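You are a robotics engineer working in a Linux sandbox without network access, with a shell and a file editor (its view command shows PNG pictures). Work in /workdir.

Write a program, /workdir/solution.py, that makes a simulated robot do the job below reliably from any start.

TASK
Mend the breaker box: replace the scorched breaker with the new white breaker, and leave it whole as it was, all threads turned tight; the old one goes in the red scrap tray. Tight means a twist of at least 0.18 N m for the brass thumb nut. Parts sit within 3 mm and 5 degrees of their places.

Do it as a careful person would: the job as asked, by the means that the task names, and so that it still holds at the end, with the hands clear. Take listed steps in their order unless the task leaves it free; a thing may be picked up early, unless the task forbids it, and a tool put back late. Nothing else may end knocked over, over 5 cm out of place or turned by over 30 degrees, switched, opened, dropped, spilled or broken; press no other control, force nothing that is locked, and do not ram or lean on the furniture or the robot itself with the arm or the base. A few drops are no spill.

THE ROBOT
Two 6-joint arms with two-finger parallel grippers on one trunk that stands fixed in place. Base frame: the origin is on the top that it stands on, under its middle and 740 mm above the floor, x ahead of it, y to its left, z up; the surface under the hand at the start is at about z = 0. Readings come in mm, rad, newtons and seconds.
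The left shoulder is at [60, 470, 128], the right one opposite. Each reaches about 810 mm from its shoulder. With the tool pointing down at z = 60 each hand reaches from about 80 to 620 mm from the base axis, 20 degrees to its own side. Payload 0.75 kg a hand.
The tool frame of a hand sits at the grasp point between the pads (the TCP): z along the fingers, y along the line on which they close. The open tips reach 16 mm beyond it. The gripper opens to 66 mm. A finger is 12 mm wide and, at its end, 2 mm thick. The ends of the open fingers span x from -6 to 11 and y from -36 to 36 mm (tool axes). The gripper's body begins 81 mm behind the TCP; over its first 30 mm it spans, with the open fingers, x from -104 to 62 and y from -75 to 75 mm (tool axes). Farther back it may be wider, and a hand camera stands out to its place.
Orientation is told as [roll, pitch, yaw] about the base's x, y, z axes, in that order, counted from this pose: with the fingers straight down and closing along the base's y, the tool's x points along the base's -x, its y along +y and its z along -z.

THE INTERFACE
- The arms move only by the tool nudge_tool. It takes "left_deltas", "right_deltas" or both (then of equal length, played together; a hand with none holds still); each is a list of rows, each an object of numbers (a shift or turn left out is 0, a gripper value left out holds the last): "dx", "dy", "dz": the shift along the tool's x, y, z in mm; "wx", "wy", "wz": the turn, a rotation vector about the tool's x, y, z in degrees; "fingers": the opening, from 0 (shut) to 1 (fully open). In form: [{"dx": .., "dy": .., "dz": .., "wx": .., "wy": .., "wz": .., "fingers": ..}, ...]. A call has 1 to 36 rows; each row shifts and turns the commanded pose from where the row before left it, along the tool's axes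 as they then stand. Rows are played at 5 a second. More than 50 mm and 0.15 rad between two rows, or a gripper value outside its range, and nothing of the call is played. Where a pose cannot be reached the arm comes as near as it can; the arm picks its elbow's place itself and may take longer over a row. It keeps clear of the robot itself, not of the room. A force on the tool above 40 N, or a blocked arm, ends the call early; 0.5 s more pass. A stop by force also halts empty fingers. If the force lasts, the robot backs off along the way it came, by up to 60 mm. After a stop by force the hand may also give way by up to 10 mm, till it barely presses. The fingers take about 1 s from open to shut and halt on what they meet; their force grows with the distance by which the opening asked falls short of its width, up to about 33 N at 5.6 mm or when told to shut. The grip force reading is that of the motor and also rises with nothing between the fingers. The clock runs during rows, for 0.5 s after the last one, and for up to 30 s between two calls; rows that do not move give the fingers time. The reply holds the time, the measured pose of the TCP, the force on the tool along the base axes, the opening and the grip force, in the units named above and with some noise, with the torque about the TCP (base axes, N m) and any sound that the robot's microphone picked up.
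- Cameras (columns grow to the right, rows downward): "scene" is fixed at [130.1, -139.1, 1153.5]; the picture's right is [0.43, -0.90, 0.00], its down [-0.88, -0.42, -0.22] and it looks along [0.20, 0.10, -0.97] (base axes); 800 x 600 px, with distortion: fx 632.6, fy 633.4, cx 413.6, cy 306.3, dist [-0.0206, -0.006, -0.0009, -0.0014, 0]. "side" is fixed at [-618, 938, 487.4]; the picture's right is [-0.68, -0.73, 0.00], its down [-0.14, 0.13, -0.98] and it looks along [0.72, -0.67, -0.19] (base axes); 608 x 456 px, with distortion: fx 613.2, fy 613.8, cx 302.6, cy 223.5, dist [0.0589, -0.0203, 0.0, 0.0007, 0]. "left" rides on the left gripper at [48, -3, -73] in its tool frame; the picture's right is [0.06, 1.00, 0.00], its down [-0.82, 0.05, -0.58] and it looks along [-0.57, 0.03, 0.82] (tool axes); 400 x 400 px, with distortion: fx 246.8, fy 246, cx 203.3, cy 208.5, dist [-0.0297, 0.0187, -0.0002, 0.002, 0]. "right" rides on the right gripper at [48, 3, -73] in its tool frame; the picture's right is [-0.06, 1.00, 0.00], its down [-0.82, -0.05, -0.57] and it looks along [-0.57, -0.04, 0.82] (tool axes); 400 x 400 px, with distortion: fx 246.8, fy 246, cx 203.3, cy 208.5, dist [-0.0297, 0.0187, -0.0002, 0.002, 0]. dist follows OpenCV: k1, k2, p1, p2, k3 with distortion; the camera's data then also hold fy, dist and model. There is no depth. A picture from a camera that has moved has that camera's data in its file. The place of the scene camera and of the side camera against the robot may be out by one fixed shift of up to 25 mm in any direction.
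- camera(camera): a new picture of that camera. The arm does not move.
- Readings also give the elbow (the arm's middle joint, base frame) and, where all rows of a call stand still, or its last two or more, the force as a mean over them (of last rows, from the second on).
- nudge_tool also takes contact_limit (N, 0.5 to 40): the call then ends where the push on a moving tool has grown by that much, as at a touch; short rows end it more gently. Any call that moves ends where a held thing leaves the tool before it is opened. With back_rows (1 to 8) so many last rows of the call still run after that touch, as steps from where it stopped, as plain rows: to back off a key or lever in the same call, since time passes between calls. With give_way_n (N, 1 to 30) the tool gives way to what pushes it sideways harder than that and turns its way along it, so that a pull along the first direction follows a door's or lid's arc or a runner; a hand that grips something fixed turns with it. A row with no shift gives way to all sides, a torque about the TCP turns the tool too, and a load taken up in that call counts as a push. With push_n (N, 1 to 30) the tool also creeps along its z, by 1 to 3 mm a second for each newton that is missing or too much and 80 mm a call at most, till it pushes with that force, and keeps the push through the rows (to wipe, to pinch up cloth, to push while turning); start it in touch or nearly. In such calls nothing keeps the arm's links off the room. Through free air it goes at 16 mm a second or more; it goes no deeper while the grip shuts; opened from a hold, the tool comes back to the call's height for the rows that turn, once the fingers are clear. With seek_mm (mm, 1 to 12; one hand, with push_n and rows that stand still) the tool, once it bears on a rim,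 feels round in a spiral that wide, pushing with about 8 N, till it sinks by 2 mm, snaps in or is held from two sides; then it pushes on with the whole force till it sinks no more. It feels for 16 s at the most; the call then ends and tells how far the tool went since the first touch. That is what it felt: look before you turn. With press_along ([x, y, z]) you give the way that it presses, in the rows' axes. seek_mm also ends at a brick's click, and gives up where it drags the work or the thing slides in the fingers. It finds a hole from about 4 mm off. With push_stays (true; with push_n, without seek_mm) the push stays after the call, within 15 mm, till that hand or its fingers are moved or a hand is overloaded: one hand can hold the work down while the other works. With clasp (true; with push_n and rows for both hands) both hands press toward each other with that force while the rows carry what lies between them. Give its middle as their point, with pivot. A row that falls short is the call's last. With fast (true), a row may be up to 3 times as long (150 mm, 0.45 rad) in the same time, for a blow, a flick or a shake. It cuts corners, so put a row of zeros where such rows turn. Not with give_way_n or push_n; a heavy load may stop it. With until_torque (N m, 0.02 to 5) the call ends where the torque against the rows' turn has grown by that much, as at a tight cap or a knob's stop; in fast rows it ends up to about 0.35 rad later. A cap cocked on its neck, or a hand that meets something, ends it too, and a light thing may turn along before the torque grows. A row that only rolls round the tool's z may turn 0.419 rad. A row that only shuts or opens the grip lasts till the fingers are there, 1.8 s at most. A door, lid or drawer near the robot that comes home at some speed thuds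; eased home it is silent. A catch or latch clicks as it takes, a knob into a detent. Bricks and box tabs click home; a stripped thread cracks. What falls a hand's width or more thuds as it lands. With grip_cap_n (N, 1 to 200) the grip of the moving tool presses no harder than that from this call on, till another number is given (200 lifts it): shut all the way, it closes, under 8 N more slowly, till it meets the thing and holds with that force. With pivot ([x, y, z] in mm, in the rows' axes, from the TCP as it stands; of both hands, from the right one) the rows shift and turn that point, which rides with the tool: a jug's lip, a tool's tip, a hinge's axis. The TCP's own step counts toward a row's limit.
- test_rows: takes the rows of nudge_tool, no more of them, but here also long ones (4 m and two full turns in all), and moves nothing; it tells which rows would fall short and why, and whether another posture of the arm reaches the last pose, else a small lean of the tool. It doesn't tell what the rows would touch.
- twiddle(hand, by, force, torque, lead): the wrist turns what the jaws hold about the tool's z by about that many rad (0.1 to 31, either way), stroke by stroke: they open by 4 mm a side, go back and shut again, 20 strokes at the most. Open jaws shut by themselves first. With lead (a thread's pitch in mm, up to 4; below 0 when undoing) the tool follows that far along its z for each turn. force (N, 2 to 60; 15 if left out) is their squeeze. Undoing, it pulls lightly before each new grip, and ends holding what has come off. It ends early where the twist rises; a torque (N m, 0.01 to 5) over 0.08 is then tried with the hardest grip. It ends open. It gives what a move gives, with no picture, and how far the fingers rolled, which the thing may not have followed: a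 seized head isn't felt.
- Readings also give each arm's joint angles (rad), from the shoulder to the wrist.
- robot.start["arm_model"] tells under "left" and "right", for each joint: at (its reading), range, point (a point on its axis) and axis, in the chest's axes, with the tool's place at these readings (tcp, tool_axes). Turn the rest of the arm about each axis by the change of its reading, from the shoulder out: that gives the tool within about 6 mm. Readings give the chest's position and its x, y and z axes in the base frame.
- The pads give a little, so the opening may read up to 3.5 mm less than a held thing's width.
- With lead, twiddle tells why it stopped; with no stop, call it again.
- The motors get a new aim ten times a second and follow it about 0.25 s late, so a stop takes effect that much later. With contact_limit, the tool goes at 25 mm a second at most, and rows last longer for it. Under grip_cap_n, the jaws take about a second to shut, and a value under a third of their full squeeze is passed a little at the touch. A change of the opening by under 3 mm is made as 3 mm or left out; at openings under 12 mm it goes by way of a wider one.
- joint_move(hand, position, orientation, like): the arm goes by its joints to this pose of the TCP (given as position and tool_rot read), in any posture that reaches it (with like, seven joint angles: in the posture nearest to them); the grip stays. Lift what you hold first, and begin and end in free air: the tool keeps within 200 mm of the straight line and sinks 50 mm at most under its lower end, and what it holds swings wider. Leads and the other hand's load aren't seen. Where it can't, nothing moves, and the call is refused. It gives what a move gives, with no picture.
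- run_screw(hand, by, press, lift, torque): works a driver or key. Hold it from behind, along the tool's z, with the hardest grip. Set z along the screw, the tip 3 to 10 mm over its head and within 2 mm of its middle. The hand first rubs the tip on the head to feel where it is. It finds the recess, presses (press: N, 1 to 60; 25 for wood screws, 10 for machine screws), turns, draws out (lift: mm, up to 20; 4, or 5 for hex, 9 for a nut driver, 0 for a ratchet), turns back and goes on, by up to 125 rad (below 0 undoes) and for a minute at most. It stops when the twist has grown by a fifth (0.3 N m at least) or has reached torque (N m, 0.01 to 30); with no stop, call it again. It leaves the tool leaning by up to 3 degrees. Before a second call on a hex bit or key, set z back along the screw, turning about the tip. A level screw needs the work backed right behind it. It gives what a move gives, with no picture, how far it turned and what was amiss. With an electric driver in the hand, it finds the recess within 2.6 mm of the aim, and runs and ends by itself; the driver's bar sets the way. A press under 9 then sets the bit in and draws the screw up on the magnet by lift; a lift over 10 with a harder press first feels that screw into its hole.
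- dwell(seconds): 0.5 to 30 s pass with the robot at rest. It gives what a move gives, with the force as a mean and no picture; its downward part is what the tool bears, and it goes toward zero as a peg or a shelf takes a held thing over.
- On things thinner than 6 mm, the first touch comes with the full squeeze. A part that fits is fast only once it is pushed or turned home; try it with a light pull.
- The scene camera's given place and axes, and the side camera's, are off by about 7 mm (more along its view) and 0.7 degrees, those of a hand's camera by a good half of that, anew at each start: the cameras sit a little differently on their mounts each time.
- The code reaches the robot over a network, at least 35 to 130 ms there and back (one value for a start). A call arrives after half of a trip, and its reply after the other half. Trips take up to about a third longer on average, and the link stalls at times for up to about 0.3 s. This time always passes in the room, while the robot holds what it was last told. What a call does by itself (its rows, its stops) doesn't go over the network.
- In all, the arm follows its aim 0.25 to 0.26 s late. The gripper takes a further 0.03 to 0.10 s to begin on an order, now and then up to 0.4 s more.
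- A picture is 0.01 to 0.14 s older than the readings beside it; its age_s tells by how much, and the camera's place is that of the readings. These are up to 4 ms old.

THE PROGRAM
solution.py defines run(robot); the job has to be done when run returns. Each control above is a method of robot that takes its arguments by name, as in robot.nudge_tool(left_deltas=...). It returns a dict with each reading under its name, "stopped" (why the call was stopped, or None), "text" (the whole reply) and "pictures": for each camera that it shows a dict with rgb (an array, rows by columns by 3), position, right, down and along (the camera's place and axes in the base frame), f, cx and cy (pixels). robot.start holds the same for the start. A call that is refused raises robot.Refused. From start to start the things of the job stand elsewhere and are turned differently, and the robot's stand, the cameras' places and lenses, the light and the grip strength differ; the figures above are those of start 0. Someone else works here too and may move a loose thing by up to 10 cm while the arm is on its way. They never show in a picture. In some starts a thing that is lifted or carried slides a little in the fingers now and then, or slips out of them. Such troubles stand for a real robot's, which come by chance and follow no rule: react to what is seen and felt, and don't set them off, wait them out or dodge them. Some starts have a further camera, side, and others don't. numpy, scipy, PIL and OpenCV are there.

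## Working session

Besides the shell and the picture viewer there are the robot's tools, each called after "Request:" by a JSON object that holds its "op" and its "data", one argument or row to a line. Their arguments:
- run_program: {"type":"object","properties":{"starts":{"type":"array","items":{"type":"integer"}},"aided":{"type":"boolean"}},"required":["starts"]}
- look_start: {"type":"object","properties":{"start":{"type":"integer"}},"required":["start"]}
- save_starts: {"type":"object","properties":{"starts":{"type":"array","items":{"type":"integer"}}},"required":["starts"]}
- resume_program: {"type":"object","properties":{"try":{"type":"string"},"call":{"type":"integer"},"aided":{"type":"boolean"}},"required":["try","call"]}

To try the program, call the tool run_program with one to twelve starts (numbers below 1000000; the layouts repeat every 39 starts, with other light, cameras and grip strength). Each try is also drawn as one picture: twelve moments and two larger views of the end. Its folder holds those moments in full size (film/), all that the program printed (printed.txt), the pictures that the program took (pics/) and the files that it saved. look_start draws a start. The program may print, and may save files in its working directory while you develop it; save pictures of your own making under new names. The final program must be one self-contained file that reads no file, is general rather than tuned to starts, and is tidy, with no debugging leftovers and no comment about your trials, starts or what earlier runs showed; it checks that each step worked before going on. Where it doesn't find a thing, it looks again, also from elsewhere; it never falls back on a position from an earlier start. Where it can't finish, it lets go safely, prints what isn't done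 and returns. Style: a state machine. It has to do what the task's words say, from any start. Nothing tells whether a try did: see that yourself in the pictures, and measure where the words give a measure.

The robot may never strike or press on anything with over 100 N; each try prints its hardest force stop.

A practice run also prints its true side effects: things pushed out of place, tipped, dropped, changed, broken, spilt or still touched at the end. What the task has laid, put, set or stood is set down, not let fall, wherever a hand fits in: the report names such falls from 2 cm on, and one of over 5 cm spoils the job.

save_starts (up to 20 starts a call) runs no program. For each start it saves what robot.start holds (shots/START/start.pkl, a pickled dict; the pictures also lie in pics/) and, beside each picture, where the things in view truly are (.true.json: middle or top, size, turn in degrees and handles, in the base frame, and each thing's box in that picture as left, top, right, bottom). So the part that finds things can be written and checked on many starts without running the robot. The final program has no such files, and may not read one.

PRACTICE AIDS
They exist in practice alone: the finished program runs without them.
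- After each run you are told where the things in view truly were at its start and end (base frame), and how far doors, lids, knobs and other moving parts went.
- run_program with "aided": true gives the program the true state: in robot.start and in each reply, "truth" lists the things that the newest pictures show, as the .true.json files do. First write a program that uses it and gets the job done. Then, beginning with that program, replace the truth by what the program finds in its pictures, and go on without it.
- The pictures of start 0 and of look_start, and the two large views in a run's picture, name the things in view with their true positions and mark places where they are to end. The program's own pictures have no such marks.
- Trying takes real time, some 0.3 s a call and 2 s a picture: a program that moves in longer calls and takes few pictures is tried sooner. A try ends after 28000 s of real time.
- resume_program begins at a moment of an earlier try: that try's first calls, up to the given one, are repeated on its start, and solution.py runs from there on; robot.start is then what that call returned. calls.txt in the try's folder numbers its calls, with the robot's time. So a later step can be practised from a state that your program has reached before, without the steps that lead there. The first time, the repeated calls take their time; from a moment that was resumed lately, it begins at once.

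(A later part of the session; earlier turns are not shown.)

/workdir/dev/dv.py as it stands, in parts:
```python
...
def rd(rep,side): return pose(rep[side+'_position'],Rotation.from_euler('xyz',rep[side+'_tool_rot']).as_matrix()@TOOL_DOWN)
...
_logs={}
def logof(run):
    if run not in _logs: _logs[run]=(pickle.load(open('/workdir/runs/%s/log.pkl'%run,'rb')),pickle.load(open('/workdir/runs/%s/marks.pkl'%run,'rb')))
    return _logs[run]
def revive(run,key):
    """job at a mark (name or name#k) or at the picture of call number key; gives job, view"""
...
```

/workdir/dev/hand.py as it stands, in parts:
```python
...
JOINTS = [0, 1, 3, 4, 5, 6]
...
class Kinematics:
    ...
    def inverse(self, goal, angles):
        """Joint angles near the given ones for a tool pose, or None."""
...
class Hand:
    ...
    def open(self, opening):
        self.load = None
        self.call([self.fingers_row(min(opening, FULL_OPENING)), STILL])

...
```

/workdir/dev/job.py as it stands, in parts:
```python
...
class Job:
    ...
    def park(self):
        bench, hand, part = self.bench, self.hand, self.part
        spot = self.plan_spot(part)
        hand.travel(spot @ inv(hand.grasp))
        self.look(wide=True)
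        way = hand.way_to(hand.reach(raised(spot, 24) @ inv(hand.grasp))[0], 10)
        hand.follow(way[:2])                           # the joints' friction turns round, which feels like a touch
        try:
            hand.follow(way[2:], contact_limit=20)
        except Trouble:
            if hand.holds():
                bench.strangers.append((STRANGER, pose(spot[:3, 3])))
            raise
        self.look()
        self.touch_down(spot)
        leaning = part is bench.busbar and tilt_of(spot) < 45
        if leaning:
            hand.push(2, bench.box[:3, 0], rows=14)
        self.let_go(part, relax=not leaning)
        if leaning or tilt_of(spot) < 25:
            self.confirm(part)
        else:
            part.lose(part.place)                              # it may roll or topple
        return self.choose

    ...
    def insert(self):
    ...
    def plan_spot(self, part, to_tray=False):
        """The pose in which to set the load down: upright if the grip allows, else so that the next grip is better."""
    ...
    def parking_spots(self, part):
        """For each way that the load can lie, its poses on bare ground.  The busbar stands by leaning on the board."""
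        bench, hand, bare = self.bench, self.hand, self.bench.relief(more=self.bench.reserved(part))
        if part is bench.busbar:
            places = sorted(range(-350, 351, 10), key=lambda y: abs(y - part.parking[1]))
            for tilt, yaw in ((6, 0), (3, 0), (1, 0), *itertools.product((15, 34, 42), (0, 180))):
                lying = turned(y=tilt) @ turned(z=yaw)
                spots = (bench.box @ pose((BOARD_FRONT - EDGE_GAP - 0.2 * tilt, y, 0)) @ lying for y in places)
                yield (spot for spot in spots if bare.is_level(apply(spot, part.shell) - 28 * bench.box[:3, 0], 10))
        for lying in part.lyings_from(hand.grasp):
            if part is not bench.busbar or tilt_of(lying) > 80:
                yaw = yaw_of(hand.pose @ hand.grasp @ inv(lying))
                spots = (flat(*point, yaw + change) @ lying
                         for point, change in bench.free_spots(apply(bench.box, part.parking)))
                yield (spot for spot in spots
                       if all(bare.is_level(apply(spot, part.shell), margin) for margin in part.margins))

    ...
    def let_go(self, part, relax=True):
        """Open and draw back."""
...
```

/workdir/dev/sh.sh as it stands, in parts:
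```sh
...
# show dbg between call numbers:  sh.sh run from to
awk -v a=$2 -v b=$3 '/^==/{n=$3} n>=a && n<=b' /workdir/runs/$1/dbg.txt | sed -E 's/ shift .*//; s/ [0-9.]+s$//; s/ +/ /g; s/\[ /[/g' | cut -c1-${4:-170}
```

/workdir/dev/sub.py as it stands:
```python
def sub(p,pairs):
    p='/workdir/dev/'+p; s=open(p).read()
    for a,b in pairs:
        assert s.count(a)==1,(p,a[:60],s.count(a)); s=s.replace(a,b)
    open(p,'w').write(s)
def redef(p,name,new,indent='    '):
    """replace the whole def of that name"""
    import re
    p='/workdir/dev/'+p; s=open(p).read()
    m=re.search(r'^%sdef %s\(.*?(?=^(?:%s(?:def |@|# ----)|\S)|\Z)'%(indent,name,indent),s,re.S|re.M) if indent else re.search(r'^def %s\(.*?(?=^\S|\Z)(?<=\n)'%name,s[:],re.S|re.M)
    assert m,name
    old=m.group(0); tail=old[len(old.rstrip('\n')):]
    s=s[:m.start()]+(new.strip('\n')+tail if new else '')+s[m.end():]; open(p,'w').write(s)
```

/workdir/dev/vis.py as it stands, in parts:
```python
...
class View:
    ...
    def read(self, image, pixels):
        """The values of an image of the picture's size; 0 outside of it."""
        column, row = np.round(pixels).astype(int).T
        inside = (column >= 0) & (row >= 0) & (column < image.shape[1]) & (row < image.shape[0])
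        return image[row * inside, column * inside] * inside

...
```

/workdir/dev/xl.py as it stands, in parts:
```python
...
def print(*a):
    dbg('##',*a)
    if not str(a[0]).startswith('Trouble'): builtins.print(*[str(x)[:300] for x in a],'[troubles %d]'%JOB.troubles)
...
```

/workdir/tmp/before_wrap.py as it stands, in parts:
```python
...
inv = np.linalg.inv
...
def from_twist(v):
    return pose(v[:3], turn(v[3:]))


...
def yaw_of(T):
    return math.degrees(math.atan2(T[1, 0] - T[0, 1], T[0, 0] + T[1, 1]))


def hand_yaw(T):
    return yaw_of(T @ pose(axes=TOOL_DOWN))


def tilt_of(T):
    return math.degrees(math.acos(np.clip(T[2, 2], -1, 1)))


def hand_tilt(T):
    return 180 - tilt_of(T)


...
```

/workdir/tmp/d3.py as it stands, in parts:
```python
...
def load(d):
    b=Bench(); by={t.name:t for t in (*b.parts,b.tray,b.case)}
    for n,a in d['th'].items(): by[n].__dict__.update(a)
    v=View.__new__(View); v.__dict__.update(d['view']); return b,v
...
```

```bash
cd /workdir; show(){ awk '/DROP \(.busbar/{p=1} p' runs/042_start$1/dbg.txt | grep -v " box [01]\.\|push\|settle\|^== lift\|^== recover" | sed 's/ shift .*//; s/array//g; s/ [0-9.]*s$//' | cut -c1-150 | head -$2; }; show 157 95
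```

```text
DROP ('busbar', 'insert') [194.3  -9.1 157.1]
## Trouble: injected: held thing left tool.
   true [([164.0, -4.0, 6.0], -80.0, 109)]
   true [([164.0, -4.0, 6.0], -80.0, 109)]
== search:busbar 383 t 615.9
   386 busbar 0.00 0 [ 0.  0.  0.  0.  0. -0.]
   386 detect busbar 1.00 103 (([159.9,  -6.6,   4.9]), 8, 108) [([164.0, -4.0, 6.0], -80.0, 109)]
   389 busbar 0.00 0 [ 0.  0.  0.  0.  0. -0.]
   389 detect busbar 0.94 94 (([162. ,  -5.2,   5.2]), 8, 108) [([164.0, -4.0, 6.0], -80.0, 109)]
   true [([164.0, -4.0, 6.0], -80.0, 109)]
== take:busbar 389 t 644.1
   grip right lean 92 False open 53.0 tilt 16 yaw 10
   393 busbar 0.74 69 [ 2.2 -2.1 -0.9  1.  -1.1  0.8] tilt 109
   395 busbar 0.76 55 [-0.6  0.9  0.  -0.5  0.5  0.3] tilt 109
   398 busbar 0.74 35 [-1.   0.3 -0.3 -0.  -0.1 -0.3] tilt 109
   403 busbar 0.80 20 [-0.  0. -0. -0.  0.  0.]
   403 busbar 0.68 26 [  0.5  -0.5  -1.3  -0.6 -20.7   0. ] tilt 130
   true [([164.0, -2.0, 25.0], -81.0, 109)]
== park:busbar 403 t 681.5
   spot [128.4  50.1  10.3] tilt 110 hand 18
   406 busbar 0.92 23 [-0.  0. -0.  0. -0. -0.]
   406 busbar 0.96 23 [  2.3  -1.4  -0.6   0.1 -12.1   0.2] tilt 115
   409 busbar 0.92 23 [-0.   0.   0.1  0.  -0.  -0. ]
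   409 busbar 0.54 13 [  1.9   0.3  -0.9   0.  -20.8  -0.2] tilt 131
   true [([125.0, 69.0, 6.0], -140.0, 109)]
== search:busbar 416 t 708.6
   421 busbar 0.00 0 [ 0.  0.  0.  0.  0. -0.]
   421 detect busbar 0.99 85 (([122. ,  66.9,   3.7]), -50, 106) [([125.0, 69.0, 6.0], -140.0, 109)]
   424 busbar 0.00 0 [ 0.  0.  0.  0.  0. -0.]
   424 detect busbar 0.98 120 (([122.6,  66.6,   3.6]), -50, 106) [([125.0, 69.0, 6.0], -140.0, 109)]
   true [([125.0, 69.0, 6.0], -140.0, 109)]
== take:busbar 424 t 750.6
   grip left lean 60 False open 46.0 tilt 46 yaw -51
   428 busbar 0.90 85 [-0.3  7.3 -8.3 -0.9 -1.1 -1.6] tilt 107
   430 busbar 0.95 73 [ 1.  -1.5  1.4  0.2 -0.5  0.9] tilt 108
   432 busbar 0.96 43 [ 0.   0.3  1.6  0.3  0.5 -0.2] tilt 107
   437 busbar 0.64 27 [-0.   0.  -0.7  0.   0.  -0. ]
   437 busbar 0.83 35 [-0.1  0.2 -0.6  0.5  0.6  0.7] tilt 106
   true [([124.0, 67.0, 29.0], -140.0, 109)]
== park:busbar 437 t 794.5
   spot [69.9 41.8 10.3] tilt 110 hand 48
   440 busbar 0.78 32 [ 0. -0. -0.  0.  0. -0.]
   443 busbar 0.90 37 [ 0.   0.   0.1  0.   0.  -0. ]
   true [([70.0, 55.0, 6.0], 129.0, 109)]
== search:busbar 449 t 819.2
   453 busbar 0.00 0 [ 0.  0.  0.  0.  0. -0.]
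   453 detect busbar 0.95 118 (([70.2, 38.5,  7.7]), -146, 113) [([70.0, 55.0, 6.0], 129.0, 109)]
   456 busbar 0.00 0 [ 0.  0.  0.  0.  0. -0.]
   456 detect busbar 0.97 102 (([72.7, 44. , 11. ]), -146, 110) [([70.0, 55.0, 6.0], 129.0, 109)]
   true [([70.0, 55.0, 6.0], 129.0, 109)]
== take:busbar 456 t 852.4
   grip left lean 64 False open 53.0 tilt 46 yaw -143
   460 busbar 0.90 83 [-1.5  2.5  7.8  1.   0.9 -1.3] tilt 109
   462 busbar 0.92 69 [-0.2 -1.7  1.2 -0.   1.3  0.1] tilt 108
   465 busbar 1.00 45 [ 0.1 -0.8  0.1 -0.   1.2 -0.1] tilt 107
   475 busbar 0.86 30 [ 0.   0.   0.6 -0.   0.   0. ]
   475 busbar 1.00 34 [-0.6  0.1 -0.6 -0.2 -0.5 -0.5] tilt 107
   true [([70.0, 55.0, 22.0], 128.0, 108)]
== park:busbar 475 t 896.1
   spot [89.8 22.  10.3] tilt 110 hand 46
   478 busbar 0.88 30 [-0.   0.  -0.1 -0.  -0.   0. ]
   478 busbar 0.88 29 [-0.3  0.  -0.6 -0.3 -0.  -0.4] tilt 110
   481 busbar 0.94 32 [-0.  0. -0. -0. -0. -0.]
   true [([90.0, 36.0, 6.0], 128.0, 109)]
== search:busbar 487 t 924.5
   491 busbar 0.00 0 [ 0.  0.  0.  0.  0. -0.]
   491 detect busbar 0.94 112 (([92.3, 22.9, 10.3]), -146, 106) [([90.0, 36.0, 6.0], 128.0, 109)]
   494 busbar 0.00 0 [ 0.  0.  0.  0.  0. -0.]
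   494 detect busbar 0.92 104 (([92.5, 23.2,  9.6]), -146, 110) [([90.0, 36.0, 6.0], 128.0, 109)]
   true [([90.0, 36.0, 6.0], 128.0, 109)]
== take:busbar 494 t 953.2
   grip left lean 64 False open 53.0 tilt 46 yaw -144
   498 busbar 0.79 73 [ 0.3  1.3  8.4  1.   0.8 -1.2] tilt 109
   500 busbar 0.88 65 [ 0.1 -1.5  0.8  0.   0.8  0.1] tilt 108
   503 busbar 0.98 44 [-0.4 -0.8 -0.  -0.3  1.   0.2] tilt 107
   513 busbar 0.94 31 [-0.   0.  -0.6 -0.   0.   0. ]
   513 busbar 1.00 32 [ 0.1  0.  -0.4 -0.  -0.1 -0. ] tilt 107
   true [([89.0, 37.0, 22.0], 127.0, 109)]
== park:busbar 513 t 991.8
   spot [69.7 42.  10.3] tilt 110 hand 46
   516 busbar 1.00 32 [-0.  0.  0. -0. -0.  0.]
   519 busbar 1.00 33 [-0.   0.  -0.1 -0.   0.   0. ]
   true [([69.0, 55.0, 6.0], 127.0, 109)]
== search:busbar 525 t 1011.2
   529 busbar 0.00 0 [ 0.  0.  0.  0.  0. -0.]
   529 detect busbar 0.99 123 (([69.6, 39.5,  8.3]), -147, 112) [([69.0, 55.0, 6.0], 127.0, 109)]
   532 busbar 0.00 0 [ 0.  0.  0.  0.  0. -0.]
   532 detect busbar 0.93 105 (([71.7, 43.6, 10.5]), -147, 109) [([69.0, 55.0, 6.0], 127.0, 109)]
   true [([69.0, 55.0, 6.0], 127.0, 109)]
== take:busbar 532 t 1043.6
   grip left lean 60 False open 53.0 tilt 49 yaw -145
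   536 busbar 0.88 84 [-1.   2.   8.5  1.   0.6 -0.9] tilt 109
   538 busbar 0.85 63 [-0.1 -1.8  0.9 -0.2  1.3  0.1] tilt 108
   541 busbar 0.95 39 [-0.3 -1.1  0.1 -0.1  1.   0.1] tilt 107
   554 busbar 0.92 34 [-0.  -0.  -0.6 -0.  -0.   0. ]
```

```bash
cd /workdir; show(){ awk '/DROP \(.busbar/{p=1} p' runs/042_start$1/dbg.txt | grep "DROP\|^##\|grip \|spot \|true\|^== \(take\|park\|insert\)" | sed 's/ t [0-9.]* shift .*//; s/array//g; s/ [0-9.]*s$//; s/\.0//g; s/^ *//; s/^== //; s/## Trouble: /!/; s/ False//; s/:busbar//' | uniq | tr '\n' ' ' | sed 's/ take /\ntake /g' | cut -c1-330 | head -$2; echo; }; for s in 157 158 160 221 159 161 162 163; do echo "=== $s"; show $s 14; done; cat tmp/p3.py
```

```text
=== 157
DROP ('busbar', 'insert') [194.3  -9.1 157.1] !injected: held thing left tool. true [([164, -4, 6], -80, 109)]
take 389 grip right lean 92 open 53 tilt 16 yaw 10 true [([164, -2, 25], -81, 109)] park 403 spot [128.4  50.1  10.3] tilt 110 hand 18 true [([125, 69, 6], -140, 109)]
take 424 grip left lean 60 open 46 tilt 46 yaw -51 true [([124, 67, 29], -140, 109)] park 437 spot [69.9 41.8 10.3] tilt 110 hand 48 true [([70, 55, 6], 129, 109)]
take 456 grip left lean 64 open 53 tilt 46 yaw -143 true [([70, 55, 22], 128, 108)] park 475 spot [89.8 22.  10.3] tilt 110 hand 46 true [([90, 36, 6], 128, 109)]
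take 494 grip left lean 64 open 53 tilt 46 yaw -144 true [([89, 37, 22], 127, 109)] park 513 spot [69.7 42.  10.3] tilt 110 hand 46 true [([69, 55, 6], 127, 109)]
take 532 grip left lean 60 open 53 tilt 49 yaw -145 true [([67, 55, 23], 126, 109)] park 554 spot [69.5 42.3 10.3] tilt 110 hand 49 true [([68, 55, 6], 126, 109)]
take 573 grip left lean 60 open 53 tilt 49 yaw -146 true [([62, 57, 22], 125, 108)] park 598 spot [172.2  -6.7   0. ] tilt 42 hand 19 true [([185, -5, 9], 89, 57)]
take 611 grip right lean 48 open 53 tilt 7 yaw 180 true [([186, -1, 28], 90, 57)] park 632 spot [173.8  -6.7   0. ] tilt 34 hand 15 true [([186, -3, 9], 90, 55)]
take 645 grip right lean 36 open 53 tilt 16 yaw -180 true [([186, -4, 38], 91, 56)] park 661 spot [173.8  -6.7   0. ] tilt 34 hand 13 true [([187, -4, 9], 90, 52)]
take 674 grip right lean 32 open 53 tilt 17 yaw 180 true [([186, -5, 39], 90, 52)] park 697 spot [173.8  -6.7   0. ] tilt 34 hand 1 true [([187, -4, 9], 90, 52)]
take 710 grip right lean 32 open 53 tilt 17 yaw -180 true [([187, -3, 29], 90, 52)] park 726 spot [173.8  -6.7   0. ] tilt 34 hand 3 true [([188, -3, 10], 90, 50)]
take 739 grip right lean 32 open 53 tilt 17 yaw 180
take 753 grip right lean 8 True open 53 tilt 17 yaw -180
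take 761 grip right lean -36 open 53 tilt 5 yaw 0

=== 158
DROP ('busbar', 'insert') [191.8  -4.3  95.7] !injected: held thing left tool. true [([145, -5, 6], -91, 109)]
take 435 grip right lean 100 open 53 tilt 8 yaw -1 !the busbar is not where it was. true [([145, -5, 6], -91, 109)]
take 451 grip right lean 100 open 53 tilt 9 yaw -1 true [([146, -3, 26], -91, 109)] park 470 spot [ 313.  -290.2   22.3] tilt 110 hand 4 true [([296, -294, 18], -91, 109)]
take 488 grip right lean 60 open 53 tilt 43 yaw -1 !the busbar is not where it was. true [([296, -294, 18], -91, 109)]
take 504 grip right lean 60 open 53 tilt 44 yaw -1 !the busbar is not where it was. true [([296, -294, 18], -91, 109)]
take 521 grip right lean 60 open 53 tilt 43 yaw -1 !the busbar is not where it was. true [([296, -294, 18], -91, 109)]
take 537 grip right lean 60 open 53 tilt 43 yaw -1 true [([298, -294, 47], -88, 111)] park 552 spot [169.6  -4.1   0. ] tilt 42 hand 17 true [([185, -6, 9], 91, 56)]
take 566 grip right lean 44 open 53 tilt 10 yaw -179 true [([186, -6, 37], 91, 55)] park 587 spot [171.2  -4.1   0. ] tilt 34 hand 10 true [([188, -1, 10], 90, 49)]
take 599 grip right lean 24 open 53 tilt 20 yaw -180
take 607 grip right lean 36 open 53 tilt 22 yaw -179 true [([188, 0, 28], 90, 50)] park 626 spot [171.2  -4.1   0. ] tilt 34 hand 7 true [([189, -1, 10], 90, 48)]
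take 639 grip right lean 24 open 53 tilt 20 yaw -180 true [([187, 0, 30], 90, 54)] park 656 spot [171.2  -4.1   0. ] tilt 34 hand 14 true [([184, -5, 9], 90, 60)]
take 670 grip right lean -56 open 53 tilt 2 yaw -0 true [([184, -2, 29], 90, 61)] park 687 spot [171.2  -4.1   0. ] tilt 34 hand 22 true [([185, -5, 9], 91, 56)]
take 699 grip right lean -52 open 53 tilt 5 yaw 1 true [([185, 4, 41], 91, 57)] park 718 spot [171.2  -4.1   0. ] tilt 34 hand 18 true [([186, -7, 9], 90, 54)]
take 731 grip right lean -56 open 53 tilt 2 yaw 1 true [([186, -3, 27], 90, 55)] park 746 spot [171.2  -4.1   0. ] tilt 34 hand 22 true [([187, -4, 9], 90, 53)]

=== 160
DROP ('busbar', 'insert') [200.2   2.3 162.1] !injected: held thing left tool. true [([203, -10, 19], -91, 90)]
take 400 grip right lean 80 open 53 tilt 9 yaw 178 true [([202, -10, 45], -91, 90)] park 420 spot [126.4  -9.8   6.8] tilt 90 hand 9 !the right hand was stopped: right hand out of reach, approached as far as the arm can. true [([136, -21, 68], -90, 71)] true [([136, -21, 91], -89, 71)] park 427 spot [ 216.4 -209.8   18.8] tilt 9
take 446 grip right lean 44 open 46 tilt 41 yaw -179 !the busbar is not where it was. true [([214, -138, 19], -93, 90)]
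take 462 grip right lean 84 open 53 tilt 8 yaw 177 true [([215, -139, 41], -93, 90)] park 477 spot [ 226.4 -209.2   18.8] tilt 90 hand 6 true [([236, -217, 19], -93, 90)]
take 496 grip right lean 56 open 53 tilt 30 yaw 178 !the busbar is not where it was. true [([236, -217, 19], -93, 90)]
take 520 grip right lean 52 open 46 tilt 39 yaw 177 true [([235, -219, 43], -93, 90)] park 532 spot [ 216.4 -209.5   18.8] tilt 90 hand 38 true [([225, -215, 19], -93, 90)]
take 551 grip right lean 56 open 53 tilt 30 yaw 178 !the busbar is not where it was. true [([225, -215, 19], -93, 90)]
take 567 grip right lean 56 open 46 tilt 35 yaw 177 true [([223, -216, 44], -93, 90)] park 581 spot [ 216.4 -209.3   18.8] tilt 90 hand 34 true [([229, -214, 19], -92, 90)]
take 599 grip right lean 48 open 46 tilt 37 yaw 179 true [([229, -215, 42], -92, 90)] park 612 spot [ 216.4 -209.7   18.8] tilt 90 hand 43 true [([227, -213, 19], -92, 90)]
take 631 grip right lean 52 open 53 tilt 34 yaw 179 true [([227, -215, 44], -92, 90)] park 648 spot [ 216.4 -209.6   18.8] tilt 90 hand 33 true [([227, -214, 19], -92, 90)]
take 667 grip right lean 52 open 53 tilt 34 yaw 179 true [([225, -215, 42], -93, 90)] park 682 spot [ 216.4 -209.2   18.8] tilt 90 hand 38 true [([226, -214, 19], -93, 90)]
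take 701 grip right lean 56 open 53 tilt 30 yaw 178 !the busbar is not where it was. true [([226, -214, 19], -93, 90)]
take 717 grip right lean 36 open 53 tilt 44 yaw 177 !the grip on the busbar is not right. true [([224, -217, 19], -96, 90)] ## Not done: the left thumb nut, the right thumb nut, the cover, the busbar. true [([224, -217, 19], -96, 90)] 

=== 221
DROP ('busbar', 'insert') [196.5  -4.6 164.6] !injected: held thing left tool. true [([107, 11, 7], -48, 90)]
take 425 grip right lean 52 open 46 tilt 38 yaw -138 true [([107, 10, 26], -48, 90)] park 447 spot [174.8  -6.4   0. ] tilt 34 hand 18 true [([185, -8, 12], -90, 36)]
take 461 grip right lean 24 open 53 tilt 13 yaw -179 true [([185, -9, 40], -90, 36)] park 479 spot [174.8  -6.4   0. ] tilt 34 hand 3 true [([185, -3, 12], -90, 38)]
take 492 grip right lean 20 open 53 tilt 16 yaw -180
take 504 grip right lean 24 open 53 tilt 17 yaw 178 true [([184, -2, 32], -91, 39)] park 520 spot [178.6  -6.4   0. ] tilt 15 hand 18 true [([160, -5, 6], -89, 109)]
take 533 grip right lean -8 True open 53 tilt 10 yaw 2 !the busbar is not where it was. true [([160, -5, 6], -89, 109)]
take 547 grip right lean 92 open 46 tilt 16 yaw 1 true [([159, -5, 26], -89, 109)] park 562 spot [113.   71.7   7.8] tilt 92 hand 0 !the right hand cannot reach its goal. true [([120, 62, 30], 32, 72)] true [([118, 60, 50], 33, 74)] park 576 spot [147.  -10.4  10.3] tilt 110 hand 4 true [([160, -4, 6], 93, 109)]
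take 595 grip right lean 88 open 46 tilt 20 yaw -177 !the busbar is not where it was. true [([160, -4, 6], 93, 109)]
take 609 grip right lean 88 open 46 tilt 20 yaw -177 true [([161, -1, 25], 93, 109)] park 631 spot [127.8  66.2   5.8] tilt 89 hand 0 true [([148, 62, 6], 62, 109)]
take 650 grip right lean 88 open 53 tilt 21 yaw 152 true [([149, 64, 25], 64, 109)] park 669 spot [147.  -10.8  10.3] tilt 110 hand 4 true [([166, -7, 6], 92, 109)]
take 687 grip right lean 88 open 46 tilt 20 yaw -178 !the busbar is not where it was. true [([166, -7, 6], 92, 109)]
take 701 grip right lean 88 open 46 tilt 20 yaw -178 true [([167, -7, 24], 93, 109)] park 715 spot [112.7  81.5   5.6] tilt 88 hand 0 true [([129, 70, 6], 32, 109)]
take 734 grip right lean 72 open 46 tilt 36 yaw 122 true [([129, 71, 28], 33, 109)] park 751 spot [113.1  71.   10.3] tilt 110 hand 38 true [([125, 73, 6], 33, 109)]
take 772 grip right lean 72 open 53 tilt 35 yaw 122 true [([126, 73, 6], 33, 109)] ## Not done: the left thumb nut, the right thumb nut, the cover, the busbar. true [([126, 73, 6], 33, 109)] 

=== 159
DROP ('busbar', 'insert') [192.3  -6.3 159.2] !injected: held thing left tool. true [([109, -6, 7], -96, 90)]
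take 447 grip right lean 48 open 46 tilt 42 yaw 175 true [([107, -4, 35], -97, 90)] park 462 spot [169.9  -5.6   0. ] tilt 42 hand 9 true [([182, -5, 11], -90, 45)]
take 475 grip right lean 24 open 53 tilt 20 yaw 179 !the right hand does not get to its goal. true [([182, -5, 11], -90, 45)]
take 497 grip right lean 24 open 53 tilt 23 yaw -180 !the right hand does not get to its goal. true [([182, -5, 11], -90, 45)]
take 515 grip right lean -40 open 53 tilt 9 yaw 0
take 522 grip right lean -48 open 53 tilt 7 yaw 1 true [([182, -6, 33], -90, 46)] park 536 spot [175.1  44.4   0. ] tilt 15 hand 27 true [([186, 44, 13], -90, 23)]
take 549 grip right lean -8 True open 53 tilt 6 yaw 3
take 555 grip right lean -20 open 53 tilt 5 yaw 0 true [([186, 42, 32], -90, 25)] park 567 spot [177.1  -5.6   0. ] tilt 6 hand 16 true [([187, -5, 14], -90, 10)]
take 580 grip right lean -8 True open 53 tilt 3 yaw 1 true [([188, -4, 35], -90, 10)] insert 595 true [([348, -46, 72], -90, 2)] true [([348, -46, 70], -90, 0)] ## busbar home 

=== 161
DROP ('busbar', 'insert') [194.3  -2.  140.2] !injected: held thing left tool. true [([160, -6, 6], -80, 109)]
take 384 grip right lean 92 open 46 tilt 16 yaw 10
take 389 grip right lean 96 open 53 tilt 14 yaw 11 !the busbar is not where it was. true [([160, -6, 6], -80, 109)]
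take 406 grip right lean 92 open 46 tilt 16 yaw 10
take 411 grip right lean 96 open 53 tilt 13 yaw 11 !the busbar is not where it was. true [([160, -6, 6], -80, 109)]
take 428 grip right lean 92 open 46 tilt 16 yaw 10
take 433 grip right lean 96 open 53 tilt 14 yaw 11 true [([161, -6, 23], -80, 109)] park 453 spot [ 302.2 -284.5   22.3] tilt 110 hand 15 true [([288, -273, 18], -110, 109)]
take 492 grip right lean 48 open 53 tilt 47 yaw -20 true [([290, -277, 41], -112, 96)] park 509 spot [174.6  -3.1   0. ] tilt 34 hand 12 true [([188, -3, 10], 90, 49)]
take 522 grip right lean 28 open 53 tilt 17 yaw -179
take 530 grip right lean 48 open 53 tilt 8 yaw 180
take 536 grip right lean 4 True open 53 tilt 21 yaw 180
take 542 grip right lean -28 open 53 tilt 7 yaw -1
take 548 grip right lean -40 open 53 tilt 3 yaw 0 true [([188, -4, 39], 90, 49)] park 568 spot [174.6  -3.1   0. ] tilt 34 hand 16 true [([189, -4, 10], 90, 47)]
take 582 grip right lean 32 open 53 tilt 15 yaw -180 true [([190, -5, 29], 91, 47)] park 599 spot [174.6  -3.1   0. ] tilt 34 hand 4 true [([188, -3, 10], 90, 49)]

=== 162
DROP ('busbar', 'insert') [200.9 -14.6 157.7] !injected: held thing left tool. true [([185, -3, 14], -79, 60)]
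take 457 grip right lean 52 open 46 tilt 11 yaw -169 true [([183, -2, 34], -79, 61)] park 475 spot [178.9 -13.6   0. ] tilt 34 hand 18 true [([185, -5, 12], -90, 35)]
take 488 grip right lean 20 open 53 tilt 16 yaw -179 true [([184, -8, 30], -91, 37)] park 507 spot [184.5 -13.5   0. ] tilt 6 hand 17 !the busbar is not where it was. true [([186, -4, 14], -90, 1)]
take 533 grip right lean -4 True open 53 tilt 7 yaw -1 true [([187, -6, 33], -90, 1)] insert 551 true [([349, -45, 71], -91, 1)] true [([349, -45, 70], -90, 0)] ## busbar home 

=== 163
DROP ('busbar', 'insert') [200.3 -13.  152.8] !injected: held thing left tool. true [([195, -25, 19], -95, 90)]
take 418 grip right lean 80 open 46 tilt 15 yaw 175 true [([193, -27, 48], -95, 90)] park 441 spot [106.4  -8.9   6.8] tilt 90 hand 10 true [([115, -1, 7], -95, 90)]
take 460 grip right lean 56 open 46 tilt 37 yaw 175 true [([115, 0, 27], -95, 90)] park 477 spot [176.9 -13.4   0. ] tilt 42 hand 14 true [([183, -3, 11], -90, 42)]
take 490 grip right lean 24 open 46 tilt 19 yaw -179 true [([183, -5, 29], -90, 43)] park 507 spot [184.1 -13.3   0. ] tilt 6 hand 18 !the busbar is not where it was. true [([187, -6, 14], -90, 9)]
take 530 grip right lean 0 True open 53 tilt 5 yaw 0
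take 535 grip right lean -4 True open 53 tilt 7 yaw 0 true [([187, -5, 34], -90, 10)] insert 551 true [([348, -46, 71], -90, 1)] true [([349, -45, 70], -90, 0)] ## busbar home 

src=open('/workdir/tmp/p2.py').read().split('names=sys.argv')[0]
exec(src)
import faulthandler; faulthandler.dump_traceback_later(130,exit=True)
for li in (1,2):
  for k in range(int(sys.argv[1])):
    t=time.time(); print(one(('busbar',li,k)),round(time.time()-t),flush=True)
```

```bash
cd /workdir; cat > tmp/j5.py <<'EOF'
exec(open('/workdir/dev/dv.py').read())
np.set_printoptions(precision=3)
for run in ('042_start221','042_start160'):
    log,marks=logof(run)
    st=log[0]['rep']
    for i,l in enumerate(log):
        ks=[k for k in l['rep'] if 'out of reach' in k]
        if ks:
            side=ks[0].split()[0]
            print(run,i,l['rep'][ks[0]],len(l['kw'][side+'_deltas']))
            prev=[x for x in log[:i] if side+'_joint angles' in x['rep']][-1]['rep']
            print('  before',prev[side+'_joint angles'],prev[side+'_position']); print('  after ',l['rep'][side+'_joint angles'],l['rep'][side+'_position'])
            arm=Kinematics(st,side); print('  range',arm.range.tolist())
            T=rd(prev,side); q=arm.inverse(T,np.array(prev[side+'_joint angles'])[JOINTS])
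            for r in l['kw'][side+'_deltas']:
                T=T@from_twist(np.r_[[r.get(k,0) for k in('dx','dy','dz')],np.radians([r.get(k,0) for k in('wx','wy','wz')])]); q=arm.inverse(T,q)
            print('  end',q,T[:3,3],hand_tilt(T))
    _logs.clear()
EOF
timeout 200 python3 tmp/j5.py; grep -h "out of reach" runs/0[2-4][0-9]_*/dbg.txt | grep "^   !" | sed 's/.*: .row/row/' | cut -c1-140 | tail -20; awk '/DROP \(.busbar/{p=1} p' runs/042_start158/dbg.txt | sed -n 1,60p | sed 's/ shift .*//; s/array//g' | cut -c1-140 | grep -v "push\|settle"
```

```text
042_start221 24 row 19 (row 19: joint 5 at its end (1 is at the shoulder); short by 20.0 mm and 0.035 rad) 19
  before [0.084, -0.349, 0.0, 1.723, 0.017, 1.768, 0.086] [306.4, 445.6, 289.3]
  after  [1.07, 0.763, 0.0, 0.255, -0.005, 2.133, 0.0] [303.1, 28.4, 262.1]
  range [[-3.05433, 3.05433], [-1.81514, 1.22173], [0.03491, 3.10669], [-3.05433, 3.05433], [-1.8326, 2.19911], [-3.05433, 3.05433]]
  end None [289.239  16.274 258.822] 0.8531960695641487
042_start160 425 row 5 (row 5: the arm would meet the robot's body; short by 5.0 mm and 0.035 rad) 8
  before [1.408, 0.45, 0.0, 1.285, -0.014, 1.464, -1.775] [138.4, -7.7, 123.7]
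  after  [1.517, 0.578, 0.0, 1.25, -0.255, 1.525, -1.667] [135.0, -9.9, 82.1]
  range [[-3.05433, 3.05433], [-1.81514, 1.22173], [0.03491, 3.10669], [-3.05433, 3.05433], [-1.8326, 2.19911], [-3.05433, 3.05433]]
  end [ 1.599  0.712  1.187 -0.428  1.617 -1.591] [130.035 -10.095  50.513] 32.260240935183276
row 1 (row 1: the arm would meet the robot's body; short by 4.0 mm and 0.07 rad)"}
row 1 (row 1: the arm would meet the robot's body; short by 4.0 mm and 0.07 rad)"}
row 1 (row 1: the arm would meet the robot's body; short by 4.0 mm and 0.07 rad)"}
row 1 (row 1: the arm would meet the robot's body; short by 4.0 mm and 0.07 rad)"}
row 1 (row 1: the arm would meet the robot's body; short by 4.0 mm and 0.07 rad)"}
row 1 (row 1: the arm would meet the robot's body; short by 4.0 mm and 0.07 rad)"}
row 1 (row 1: the arm would meet the robot's body; short by 4.0 mm and 0.07 rad)"}
row 1 (row 1: the arm would meet the robot's body; short by 4.0 mm and 0.07 rad)"}
row 1 (row 1: the arm would meet the robot's body; short by 4.0 mm and 0.07 rad)"}
row 1 (row 1: the arm would meet the robot's body; short by 4.0 mm and 0.07 rad)"}
row 3 (row 3: the arm would meet the robot's body; short by 0.0 mm and 0.0 rad)"}
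row 1 (row 1: the arm would meet the robot's body; short by 0.0 mm and 0.0 rad)"}
row 1 (row 1: the arm would meet the robot's body; short by 0.0 mm and 0.0 rad)"}
row 3 (row 3: the arm would meet the robot's body; short by 4.0 mm and 0.0 rad)"}
row 4 (row 4: the arm would meet the robot's body; short by 4.0 mm and 0.0 rad)"}
row 4 (row 4: the arm would meet the robot's body; short by 4.0 mm and 0.0 rad)"}
row 4 (row 4: the arm would meet the robot's body; short by 4.0 mm and 0.0 rad)"}
row 2 (row 2: the arm would meet the robot's body; short by 4.0 mm and 0.0 rad)"}
row 5 (row 5: the arm would meet the robot's body; short by 5.0 mm and 0.035 rad)"}
row 19 (row 19: joint 5 at its end (1 is at the shoulder); short by 20.0 mm and 0.035 rad)'}
DROP ('busbar', 'insert') [191.8  -4.3  95.7]
## Trouble: injected: held thing left tool.
   true [([145.0, -5.0, 6.0], -91.0, 109)]
== recover:busbar 426 t 762.2
   true [([145.0, -5.0, 6.0], -91.0, 109)]
== search:busbar 429 t 766.5
   432 box 0.81 395 [ 1.3  0.8  0.8 -0.3 -0.4 -0.7] 0.2s
   432 busbar 0.57 24 [-0.5  0.6 -3.9 -1.4 -1.2  1.7] 0.4s
   432 detect busbar 0.97 97 (([140.8,  -4.6,   5.9]), 0, 108) [([145.0, -5.0, 6.0], -91.0, 109)] 32.4s
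   435 box 0.66 349 [-1.4 -0.5 -2.5 -0.5  0.3  0.6] 0.8s
   435 busbar 0.00 0 [ 0. -0.  0.  0.  0.  0.] 0.0s
   435 detect busbar 0.98 104 (([141. ,  -4. ,   3.2]), -3, 108) [([145.0, -5.0, 6.0], -91.0, 109)] 24.2s
   true [([145.0, -5.0, 6.0], -91.0, 109)]
== take:busbar 435 t 804.9
   grip right lean 100 False open 53.0 tilt 8 yaw -1 0.1s
   439 box 0.74 271 [-0.5 -1.1  3.   0.7 -0.3  0. ] 0.2s
   439 busbar 0.64 69 [ 2.9 -0.1 -1.1  0.5 -1.9  0.7] tilt 110 0.2s
   441 box 0.75 146 [-0.1  0.4  0.9  0.1 -0.1  0.3] 0.1s
   441 busbar 0.26 24 [ 1.  -0.3  4.8  0.3 -0.1  0.3] tilt 110 0.3s
## Trouble: the busbar is not where it was.
== recover:busbar 441 t 839.0
   true [([145.0, -5.0, 6.0], -91.0, 109)]
== search:busbar 444 t 843.6
   448 box 0.74 496 [-0.2  0.  -2.3  0.4 -1.2 -0.8] 0.2s
   448 busbar 0.00 0 [ 0. -0.  0.  0.  0.  0.] 0.0s
   448 detect busbar 1.00 106 (([141.4,  -5. ,   4.7]), -1, 109) [([145.0, -5.0, 6.0], -91.0, 109)] 22.6s
   451 box 0.68 384 [-1.6  0.6 -1.3  0.1  0.6  0.3] 0.2s
   451 busbar 0.00 0 [ 0. -0.  0.  0.  0.  0.] 0.0s
   451 detect busbar 0.99 104 (([140.2,  -3.8,   2.2]), -5, 108) [([145.0, -5.0, 6.0], -91.0, 109)] 21.1s
   true [([145.0, -5.0, 6.0], -91.0, 109)]
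== take:busbar 451 t 876.1
   grip right lean 100 False open 53.0 tilt 9 yaw -1 0.0s
   455 box 0.78 300 [-1.  -1.2  3.2  0.6 -0.2  0.1] 0.2s
   455 busbar 0.57 59 [ 2.9  0.  -2.5  1.4 -1.3  1.1] tilt 110 0.2s
   457 box 0.75 308 [-0.5  0.2  0.4  0.1 -0.1  0.3] 0.3s
   457 busbar 0.84 46 [ 1.9 -0.5  0.6  0.2 -0.   1.4] tilt 110 0.2s
   464 box 0.75 161 [ 0.3  0.4 -0.3  0.3  0.2  0.2] 0.1s
   464 busbar 0.45 20 [-0.4 -0.  -1.4  0.4  0.1 -1. ] tilt 109 0.2s
== lift:busbar 468 t 918.1
   470 busbar 0.46 11 [-0.   0.  -0.7 -0.  -0.   0. ] 0.1s
   470 busbar 1.00 35 [ -0.1  -0.2  -3.   -0.1 -14.5   0. ] tilt 124 1.3s
   470 box 0.72 205 [-0.4 -0.5  0.8 -0.1 -0.1 -0.1] 0.2s
   true [([146.0, -3.0, 26.0], -91.0, 109)]
== park:busbar 470 t 920.1
   spot [ 313.  -290.2   22.3] tilt 110 hand 4 3.9s
   473 busbar 0.65 15 [ 0.   0.   0.3 -0.  -0.   0. ] 0.4s
   473 busbar 0.56 27 [ -5.7  -0.3  -2.5   0.4 -11.2   0.1] tilt 121 0.2s
   473 box 0.66 21 [-0.1  1.4  1.2  1.  -0.5 -0.9] 0.3s
   476 busbar 0.87 20 [-0. -0.  0.  0.  0. -0.] 0.4s
   476 busbar 0.55 27 [ -5.   -0.1  -2.4   0.3 -11.    0.1] tilt 121 0.2s
   true [([296.0, -294.0, 18.0], -91.0, 109)]
== search:busbar 481 t 945.1
   485 box 0.94 114 [ 1.   2.7 -1.6 -1.2 -1.4 -0.8] 0.4s
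   485 busbar 0.00 0 [ 0. -0.  0.  0.  0.  0.] 0.0s
   485 detect busbar 0.85 84 (([ 293. , -284.7,   17.1]), -4, 99) [([296.0, -294.0, 18.0], -91.0, 109)] 21.3s
   488 box 0.91 147 [ 2.6  3.1 -1.7 -0.9 -1.7 -0.5] 0.5s
   488 busbar 0.00 0 [ 0. -0.  0.  0.  0.  0.] 0.0s
   488 detect busbar 0.91 85 (([ 295.3, -291.8,   16. ]), -1, 103) [([296.0, -294.0, 18.0], -91.0, 109)] 21.5s
```

```bash
cd /workdir; cat > tmp/w2.py <<'EOF'
import sys; sys.path.insert(0,'dev')
from sub import sub
sub('job.py',[
("itertools.product((15, 34, 42), (0, 180))","itertools.product((15, 20, 25, 34, 42), (0, 180))"),
("""        self.let_go(part, relax=not leaning)
""","""        self.let_go(part, relax=not leaning)
        bench.strangers = []
"""),
])
EOF
python3 tmp/w2.py; cat > tmp/q5.py <<'EOF'
import os; os.environ['OMP_NUM_THREADS']='1'; os.environ['OPENBLAS_NUM_THREADS']='1'
exec(open('/workdir/dev/dv.py').read())
import multiprocessing as mp,re,collections
def one(run):
    marks=pickle.load(open('/workdir/runs/%s/marks.pkl'%run,'rb')); _logs[run]=([{'rep':{}}],marks)
    txt=open('/workdir/runs/%s/dbg.txt'%run).read(); cnt=collections.Counter(); out=[]
    for m in marks:
        nm=m[0]; k=cnt[nm]; cnt[nm]+=1
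        if nm!='park:busbar' or k==0: continue
        old=txt.split('== %s %d '%(nm,m[1]))[1].split('\n')[1].strip()
        j,_=revive(run,'%s#%d'%(nm,k)); t=time.time()
        try:
            T=j.plan_spot(j.part); G=T@inv(j.hand.grasp); new='spot %s tilt %.0f yaw %.0f hand %.0f yaw %.0f'%(T[:3,3],tilt_of(T),yaw_of(T),hand_tilt(G),hand_yaw(G))
        except Trouble as e: new=str(e)
        g=j.hand.grasp; lean=math.degrees(math.atan2(g[0,2],-g[2,2]))
        out.append('%s %d %s lean %.0f (%d): %s  =>  %s %.0fs'%(run[-3:],m[1],j.hand.side[0],lean,j.hand.grip.lean,old,new,time.time()-t))
    return out
runs=sorted(os.path.basename(d) for d in glob.glob('/workdir/runs/042_*'))
for o in mp.Pool(2).map(one,runs,1):
    for l in o: print(l)
EOF
timeout 280 python3 tmp/q5.py
```

```text
157 403 r lean 92 (92): spot [128.4  50.1  10.3] tilt 110 hand 18 0.6s  =>  spot [128.4  50.1  10.3] tilt 110 yaw -50 hand 18 yaw -50 1s
157 437 l lean 62 (60): spot [69.9 41.8 10.3] tilt 110 hand 48 1.1s  =>  spot [69.9 41.8 10.3] tilt 110 yaw -141 hand 48 yaw -141 1s
157 475 l lean 64 (64): spot [89.8 22.  10.3] tilt 110 hand 46 9.1s  =>  spot [89.8 22.  10.3] tilt 110 yaw -142 hand 46 yaw -142 7s
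157 513 l lean 64 (64): spot [69.7 42.  10.3] tilt 110 hand 46 1.3s  =>  spot [69.7 42.  10.3] tilt 110 yaw -142 hand 46 yaw -142 1s
157 554 l lean 61 (60): spot [69.5 42.3 10.3] tilt 110 hand 49 0.3s  =>  spot [69.5 42.3 10.3] tilt 110 yaw -144 hand 49 yaw -143 0s
157 598 l lean 61 (60): spot [172.2  -6.7   0. ] tilt 42 hand 19 0.1s  =>  spot [172.2  -6.7   0. ] tilt 42 yaw -180 hand 19 yaw -180 0s
157 632 r lean 49 (48): spot [173.8  -6.7   0. ] tilt 34 hand 15 0.2s  =>  spot [173.8  -6.7   0. ] tilt 34 yaw -180 hand 15 yaw 180 0s
157 661 r lean 47 (36): spot [173.8  -6.7   0. ] tilt 34 hand 13 0.1s  =>  spot [173.8  -6.7   0. ] tilt 34 yaw -180 hand 13 yaw -179 0s
157 697 r lean 35 (32): spot [173.8  -6.7   0. ] tilt 34 hand 1 0.2s  =>  spot [176.6  -6.7   0. ] tilt 20 yaw -180 hand 15 yaw -180 0s
157 726 r lean 37 (32): spot [173.8  -6.7   0. ] tilt 34 hand 3 0.2s  =>  spot [176.6  -6.7   0. ] tilt 20 yaw -180 hand 17 yaw -180 0s
157 782 r lean -50 (-52): spot [173.8  -6.7   0. ] tilt 34 hand 16 0.1s  =>  spot [176.4  53.3   0. ] tilt 20 yaw -180 hand 30 yaw 0 0s
157 816 r lean 29 (28): spot [177.6  -6.7   0. ] tilt 15 hand 14 0.1s  =>  spot [177.6  -6.7   0. ] tilt 15 yaw -180 hand 14 yaw -179 0s
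158 470 r lean 114 (100): spot [ 313.  -290.2   22.3] tilt 110 hand 4 3.9s  =>  spot [ 313.  -290.2   22.3] tilt 110 yaw -1 hand 4 yaw -1 5s
158 552 r lean 59 (60): spot [169.6  -4.1   0. ] tilt 42 hand 17 0.2s  =>  spot [169.6  -4.1   0. ] tilt 42 yaw -180 hand 17 yaw 180 0s
158 587 r lean 44 (44): spot [171.2  -4.1   0. ] tilt 34 hand 10 0.2s  =>  spot [171.2  -4.1   0. ] tilt 34 yaw -180 hand 10 yaw 180 0s
158 626 r lean 41 (36): spot [171.2  -4.1   0. ] tilt 34 hand 7 0.2s  =>  spot [173.   -4.1   0. ] tilt 25 yaw -180 hand 16 yaw -180 0s
158 656 r lean 48 (24): spot [171.2  -4.1   0. ] tilt 34 hand 14 0.2s  =>  spot [171.2  -4.1   0. ] tilt 34 yaw -180 hand 14 yaw 180 0s
158 687 r lean -56 (-56): spot [171.2  -4.1   0. ] tilt 34 hand 22 0.2s  =>  spot [171.2  -4.1   0. ] tilt 34 yaw -180 hand 22 yaw -0 0s
158 718 r lean -52 (-52): spot [171.2  -4.1   0. ] tilt 34 hand 18 0.1s  =>  spot [172.9  55.9   0. ] tilt 25 yaw -180 hand 27 yaw -0 0s
158 746 r lean -56 (-56): spot [171.2  -4.1   0. ] tilt 34 hand 22 0.2s  =>  spot [171.2  -4.1   0. ] tilt 34 yaw -180 hand 22 yaw 0 0s
159 462 r lean 51 (48): spot [169.9  -5.6   0. ] tilt 42 hand 9 0.2s  =>  spot [169.9  -5.6   0. ] tilt 42 yaw 0 hand 9 yaw -180 0s
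159 536 r lean -41 (-48): spot [175.1  44.4   0. ] tilt 15 hand 27 0.1s  =>  spot [175.1  44.4   0. ] tilt 15 yaw 0 hand 27 yaw 1 0s
159 567 r lean -22 (-20): spot [177.1  -5.6   0. ] tilt 6 hand 16 0.0s  =>  spot [177.1  -5.6   0. ] tilt 6 yaw 0 hand 16 yaw 0 0s
160 420 r lean 81 (80): spot [126.4  -9.8   6.8] tilt 90 hand 9 0.6s  =>  spot [126.4  -9.8   6.8] tilt 90 yaw -1 hand 9 yaw 179 0s
160 427 r lean 114 (80): spot [ 216.4 -209.8   18.8] tilt 90 hand 24 1.1s  =>  spot [123.3  41.9   6.8] tilt 90 yaw -61 hand 24 yaw 120 0s
160 477 r lean 84 (84): spot [ 226.4 -209.2   18.8] tilt 90 hand 6 0.6s  =>  spot [116.4  -9.2   6.8] tilt 90 yaw -3 hand 6 yaw 177 0s
160 532 r lean 52 (52): spot [ 216.4 -209.5   18.8] tilt 90 hand 38 0.9s  =>  spot [179.4   0.4   0. ] tilt 34 yaw 0 hand 18 yaw -180 0s
160 581 r lean 56 (56): spot [ 216.4 -209.3   18.8] tilt 90 hand 34 1.0s  =>  spot [177.8   0.4   0. ] tilt 42 yaw 0 hand 14 yaw -180 0s
160 612 r lean 47 (48): spot [ 216.4 -209.7   18.8] tilt 90 hand 43 0.7s  =>  spot [179.4   0.4   0. ] tilt 34 yaw 0 hand 13 yaw 180 0s
160 648 r lean 57 (52): spot [ 216.4 -209.6   18.8] tilt 90 hand 33 1.0s  =>  spot [177.8   0.4   0. ] tilt 42 yaw 0 hand 15 yaw 180 0s
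160 682 r lean 52 (52): spot [ 216.4 -209.2   18.8] tilt 90 hand 38 0.8s  =>  spot [179.4   0.4   0. ] tilt 34 yaw 0 hand 18 yaw -180 0s
161 453 r lean 95 (96): spot [ 302.2 -284.5   22.3] tilt 110 hand 15 13.0s  =>  spot [ 302.2 -284.5   22.3] tilt 110 yaw -20 hand 15 yaw -20 10s
161 509 r lean 46 (48): spot [174.6  -3.1   0. ] tilt 34 hand 12 0.1s  =>  spot [174.6  -3.1   0. ] tilt 34 yaw -180 hand 12 yaw -180 0s
161 568 r lean -50 (-40): spot [174.6  -3.1   0. ] tilt 34 hand 16 0.1s  =>  spot [177.2  56.9   0. ] tilt 20 yaw -180 hand 30 yaw 0 0s
161 599 r lean 38 (32): spot [174.6  -3.1   0. ] tilt 34 hand 4 0.2s  =>  spot [177.4  -3.1   0. ] tilt 20 yaw -180 hand 18 yaw 180 0s
161 626 r lean 40 (28): spot [174.6  -3.1   0. ] tilt 34 hand 6 0.2s  =>  spot [177.4  -3.1   0. ] tilt 20 yaw -180 hand 20 yaw -180 0s
161 659 r lean 33 (28): spot [178.4  -3.1   0. ] tilt 15 hand 18 0.1s  =>  spot [178.4  -3.1   0. ] tilt 15 yaw -180 hand 18 yaw -180 0s
162 475 r lean 52 (52): spot [178.9 -13.6   0. ] tilt 34 hand 18 0.1s  =>  spot [178.9 -13.6   0. ] tilt 34 yaw 1 hand 18 yaw -179 0s
162 507 r lean 23 (20): spot [184.5 -13.5   0. ] tilt 6 hand 17 0.0s  =>  spot [184.5 -13.5   0. ] tilt 6 yaw 1 hand 17 yaw -180 0s
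163 441 r lean 80 (80): spot [106.4  -8.9   6.8] tilt 90 hand 10 0.4s  =>  spot [106.4  -8.9   6.8] tilt 90 yaw -5 hand 10 yaw 176 0s
163 477 r lean 55 (56): spot [176.9 -13.4   0. ] tilt 42 hand 14 0.2s  =>  spot [176.9 -13.4   0. ] tilt 42 yaw 1 hand 14 yaw -179 0s
163 507 r lean 24 (24): spot [184.1 -13.3   0. ] tilt 6 hand 18 0.0s  =>  spot [184.1 -13.3   0. ] tilt 6 yaw 1 hand 18 yaw -179 0s
221 447 r lean 52 (52): spot [174.8  -6.4   0. ] tilt 34 hand 18 0.1s  =>  spot [174.8  -6.4   0. ] tilt 34 yaw -0 hand 18 yaw -180 0s
221 479 r lean 37 (24): spot [174.8  -6.4   0. ] tilt 34 hand 3 0.2s  =>  spot [177.6  -6.4   0. ] tilt 20 yaw -0 hand 17 yaw 179 0s
221 520 r lean 33 (24): spot [178.6  -6.4   0. ] tilt 15 hand 18 0.1s  =>  spot [178.6  -6.4   0. ] tilt 15 yaw -0 hand 18 yaw -180 0s
221 562 r lean 92 (92): spot [113.   71.7   7.8] tilt 92 hand 0 8.4s  =>  spot [113.   71.7   7.8] tilt 92 yaw 119 hand 0 yaw 122 9s
221 576 r lean 114 (92): spot [147.  -10.4  10.3] tilt 110 hand 4 16.8s  =>  spot [147.  -10.4  10.3] tilt 110 yaw -178 hand 4 yaw -177 17s
221 631 r lean 89 (88): spot [127.8  66.2   5.8] tilt 89 hand 0 7.7s  =>  spot [127.8  66.2   5.8] tilt 89 yaw 153 hand 0 yaw 153 6s
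221 669 r lean 114 (88): spot [147.  -10.8  10.3] tilt 110 hand 4 16.8s  =>  spot [147.  -10.8  10.3] tilt 110 yaw -177 hand 4 yaw -176 13s
221 715 r lean 88 (88): spot [112.7  81.5   5.6] tilt 88 hand 0 8.6s  =>  spot [112.7  81.5   5.6] tilt 88 yaw 122 hand 0 yaw 123 6s
221 751 r lean 72 (72): spot [113.1  71.   10.3] tilt 110 hand 38 4.6s  =>  spot [113.1  71.   10.3] tilt 110 yaw 122 hand 38 yaw 122 5s
```

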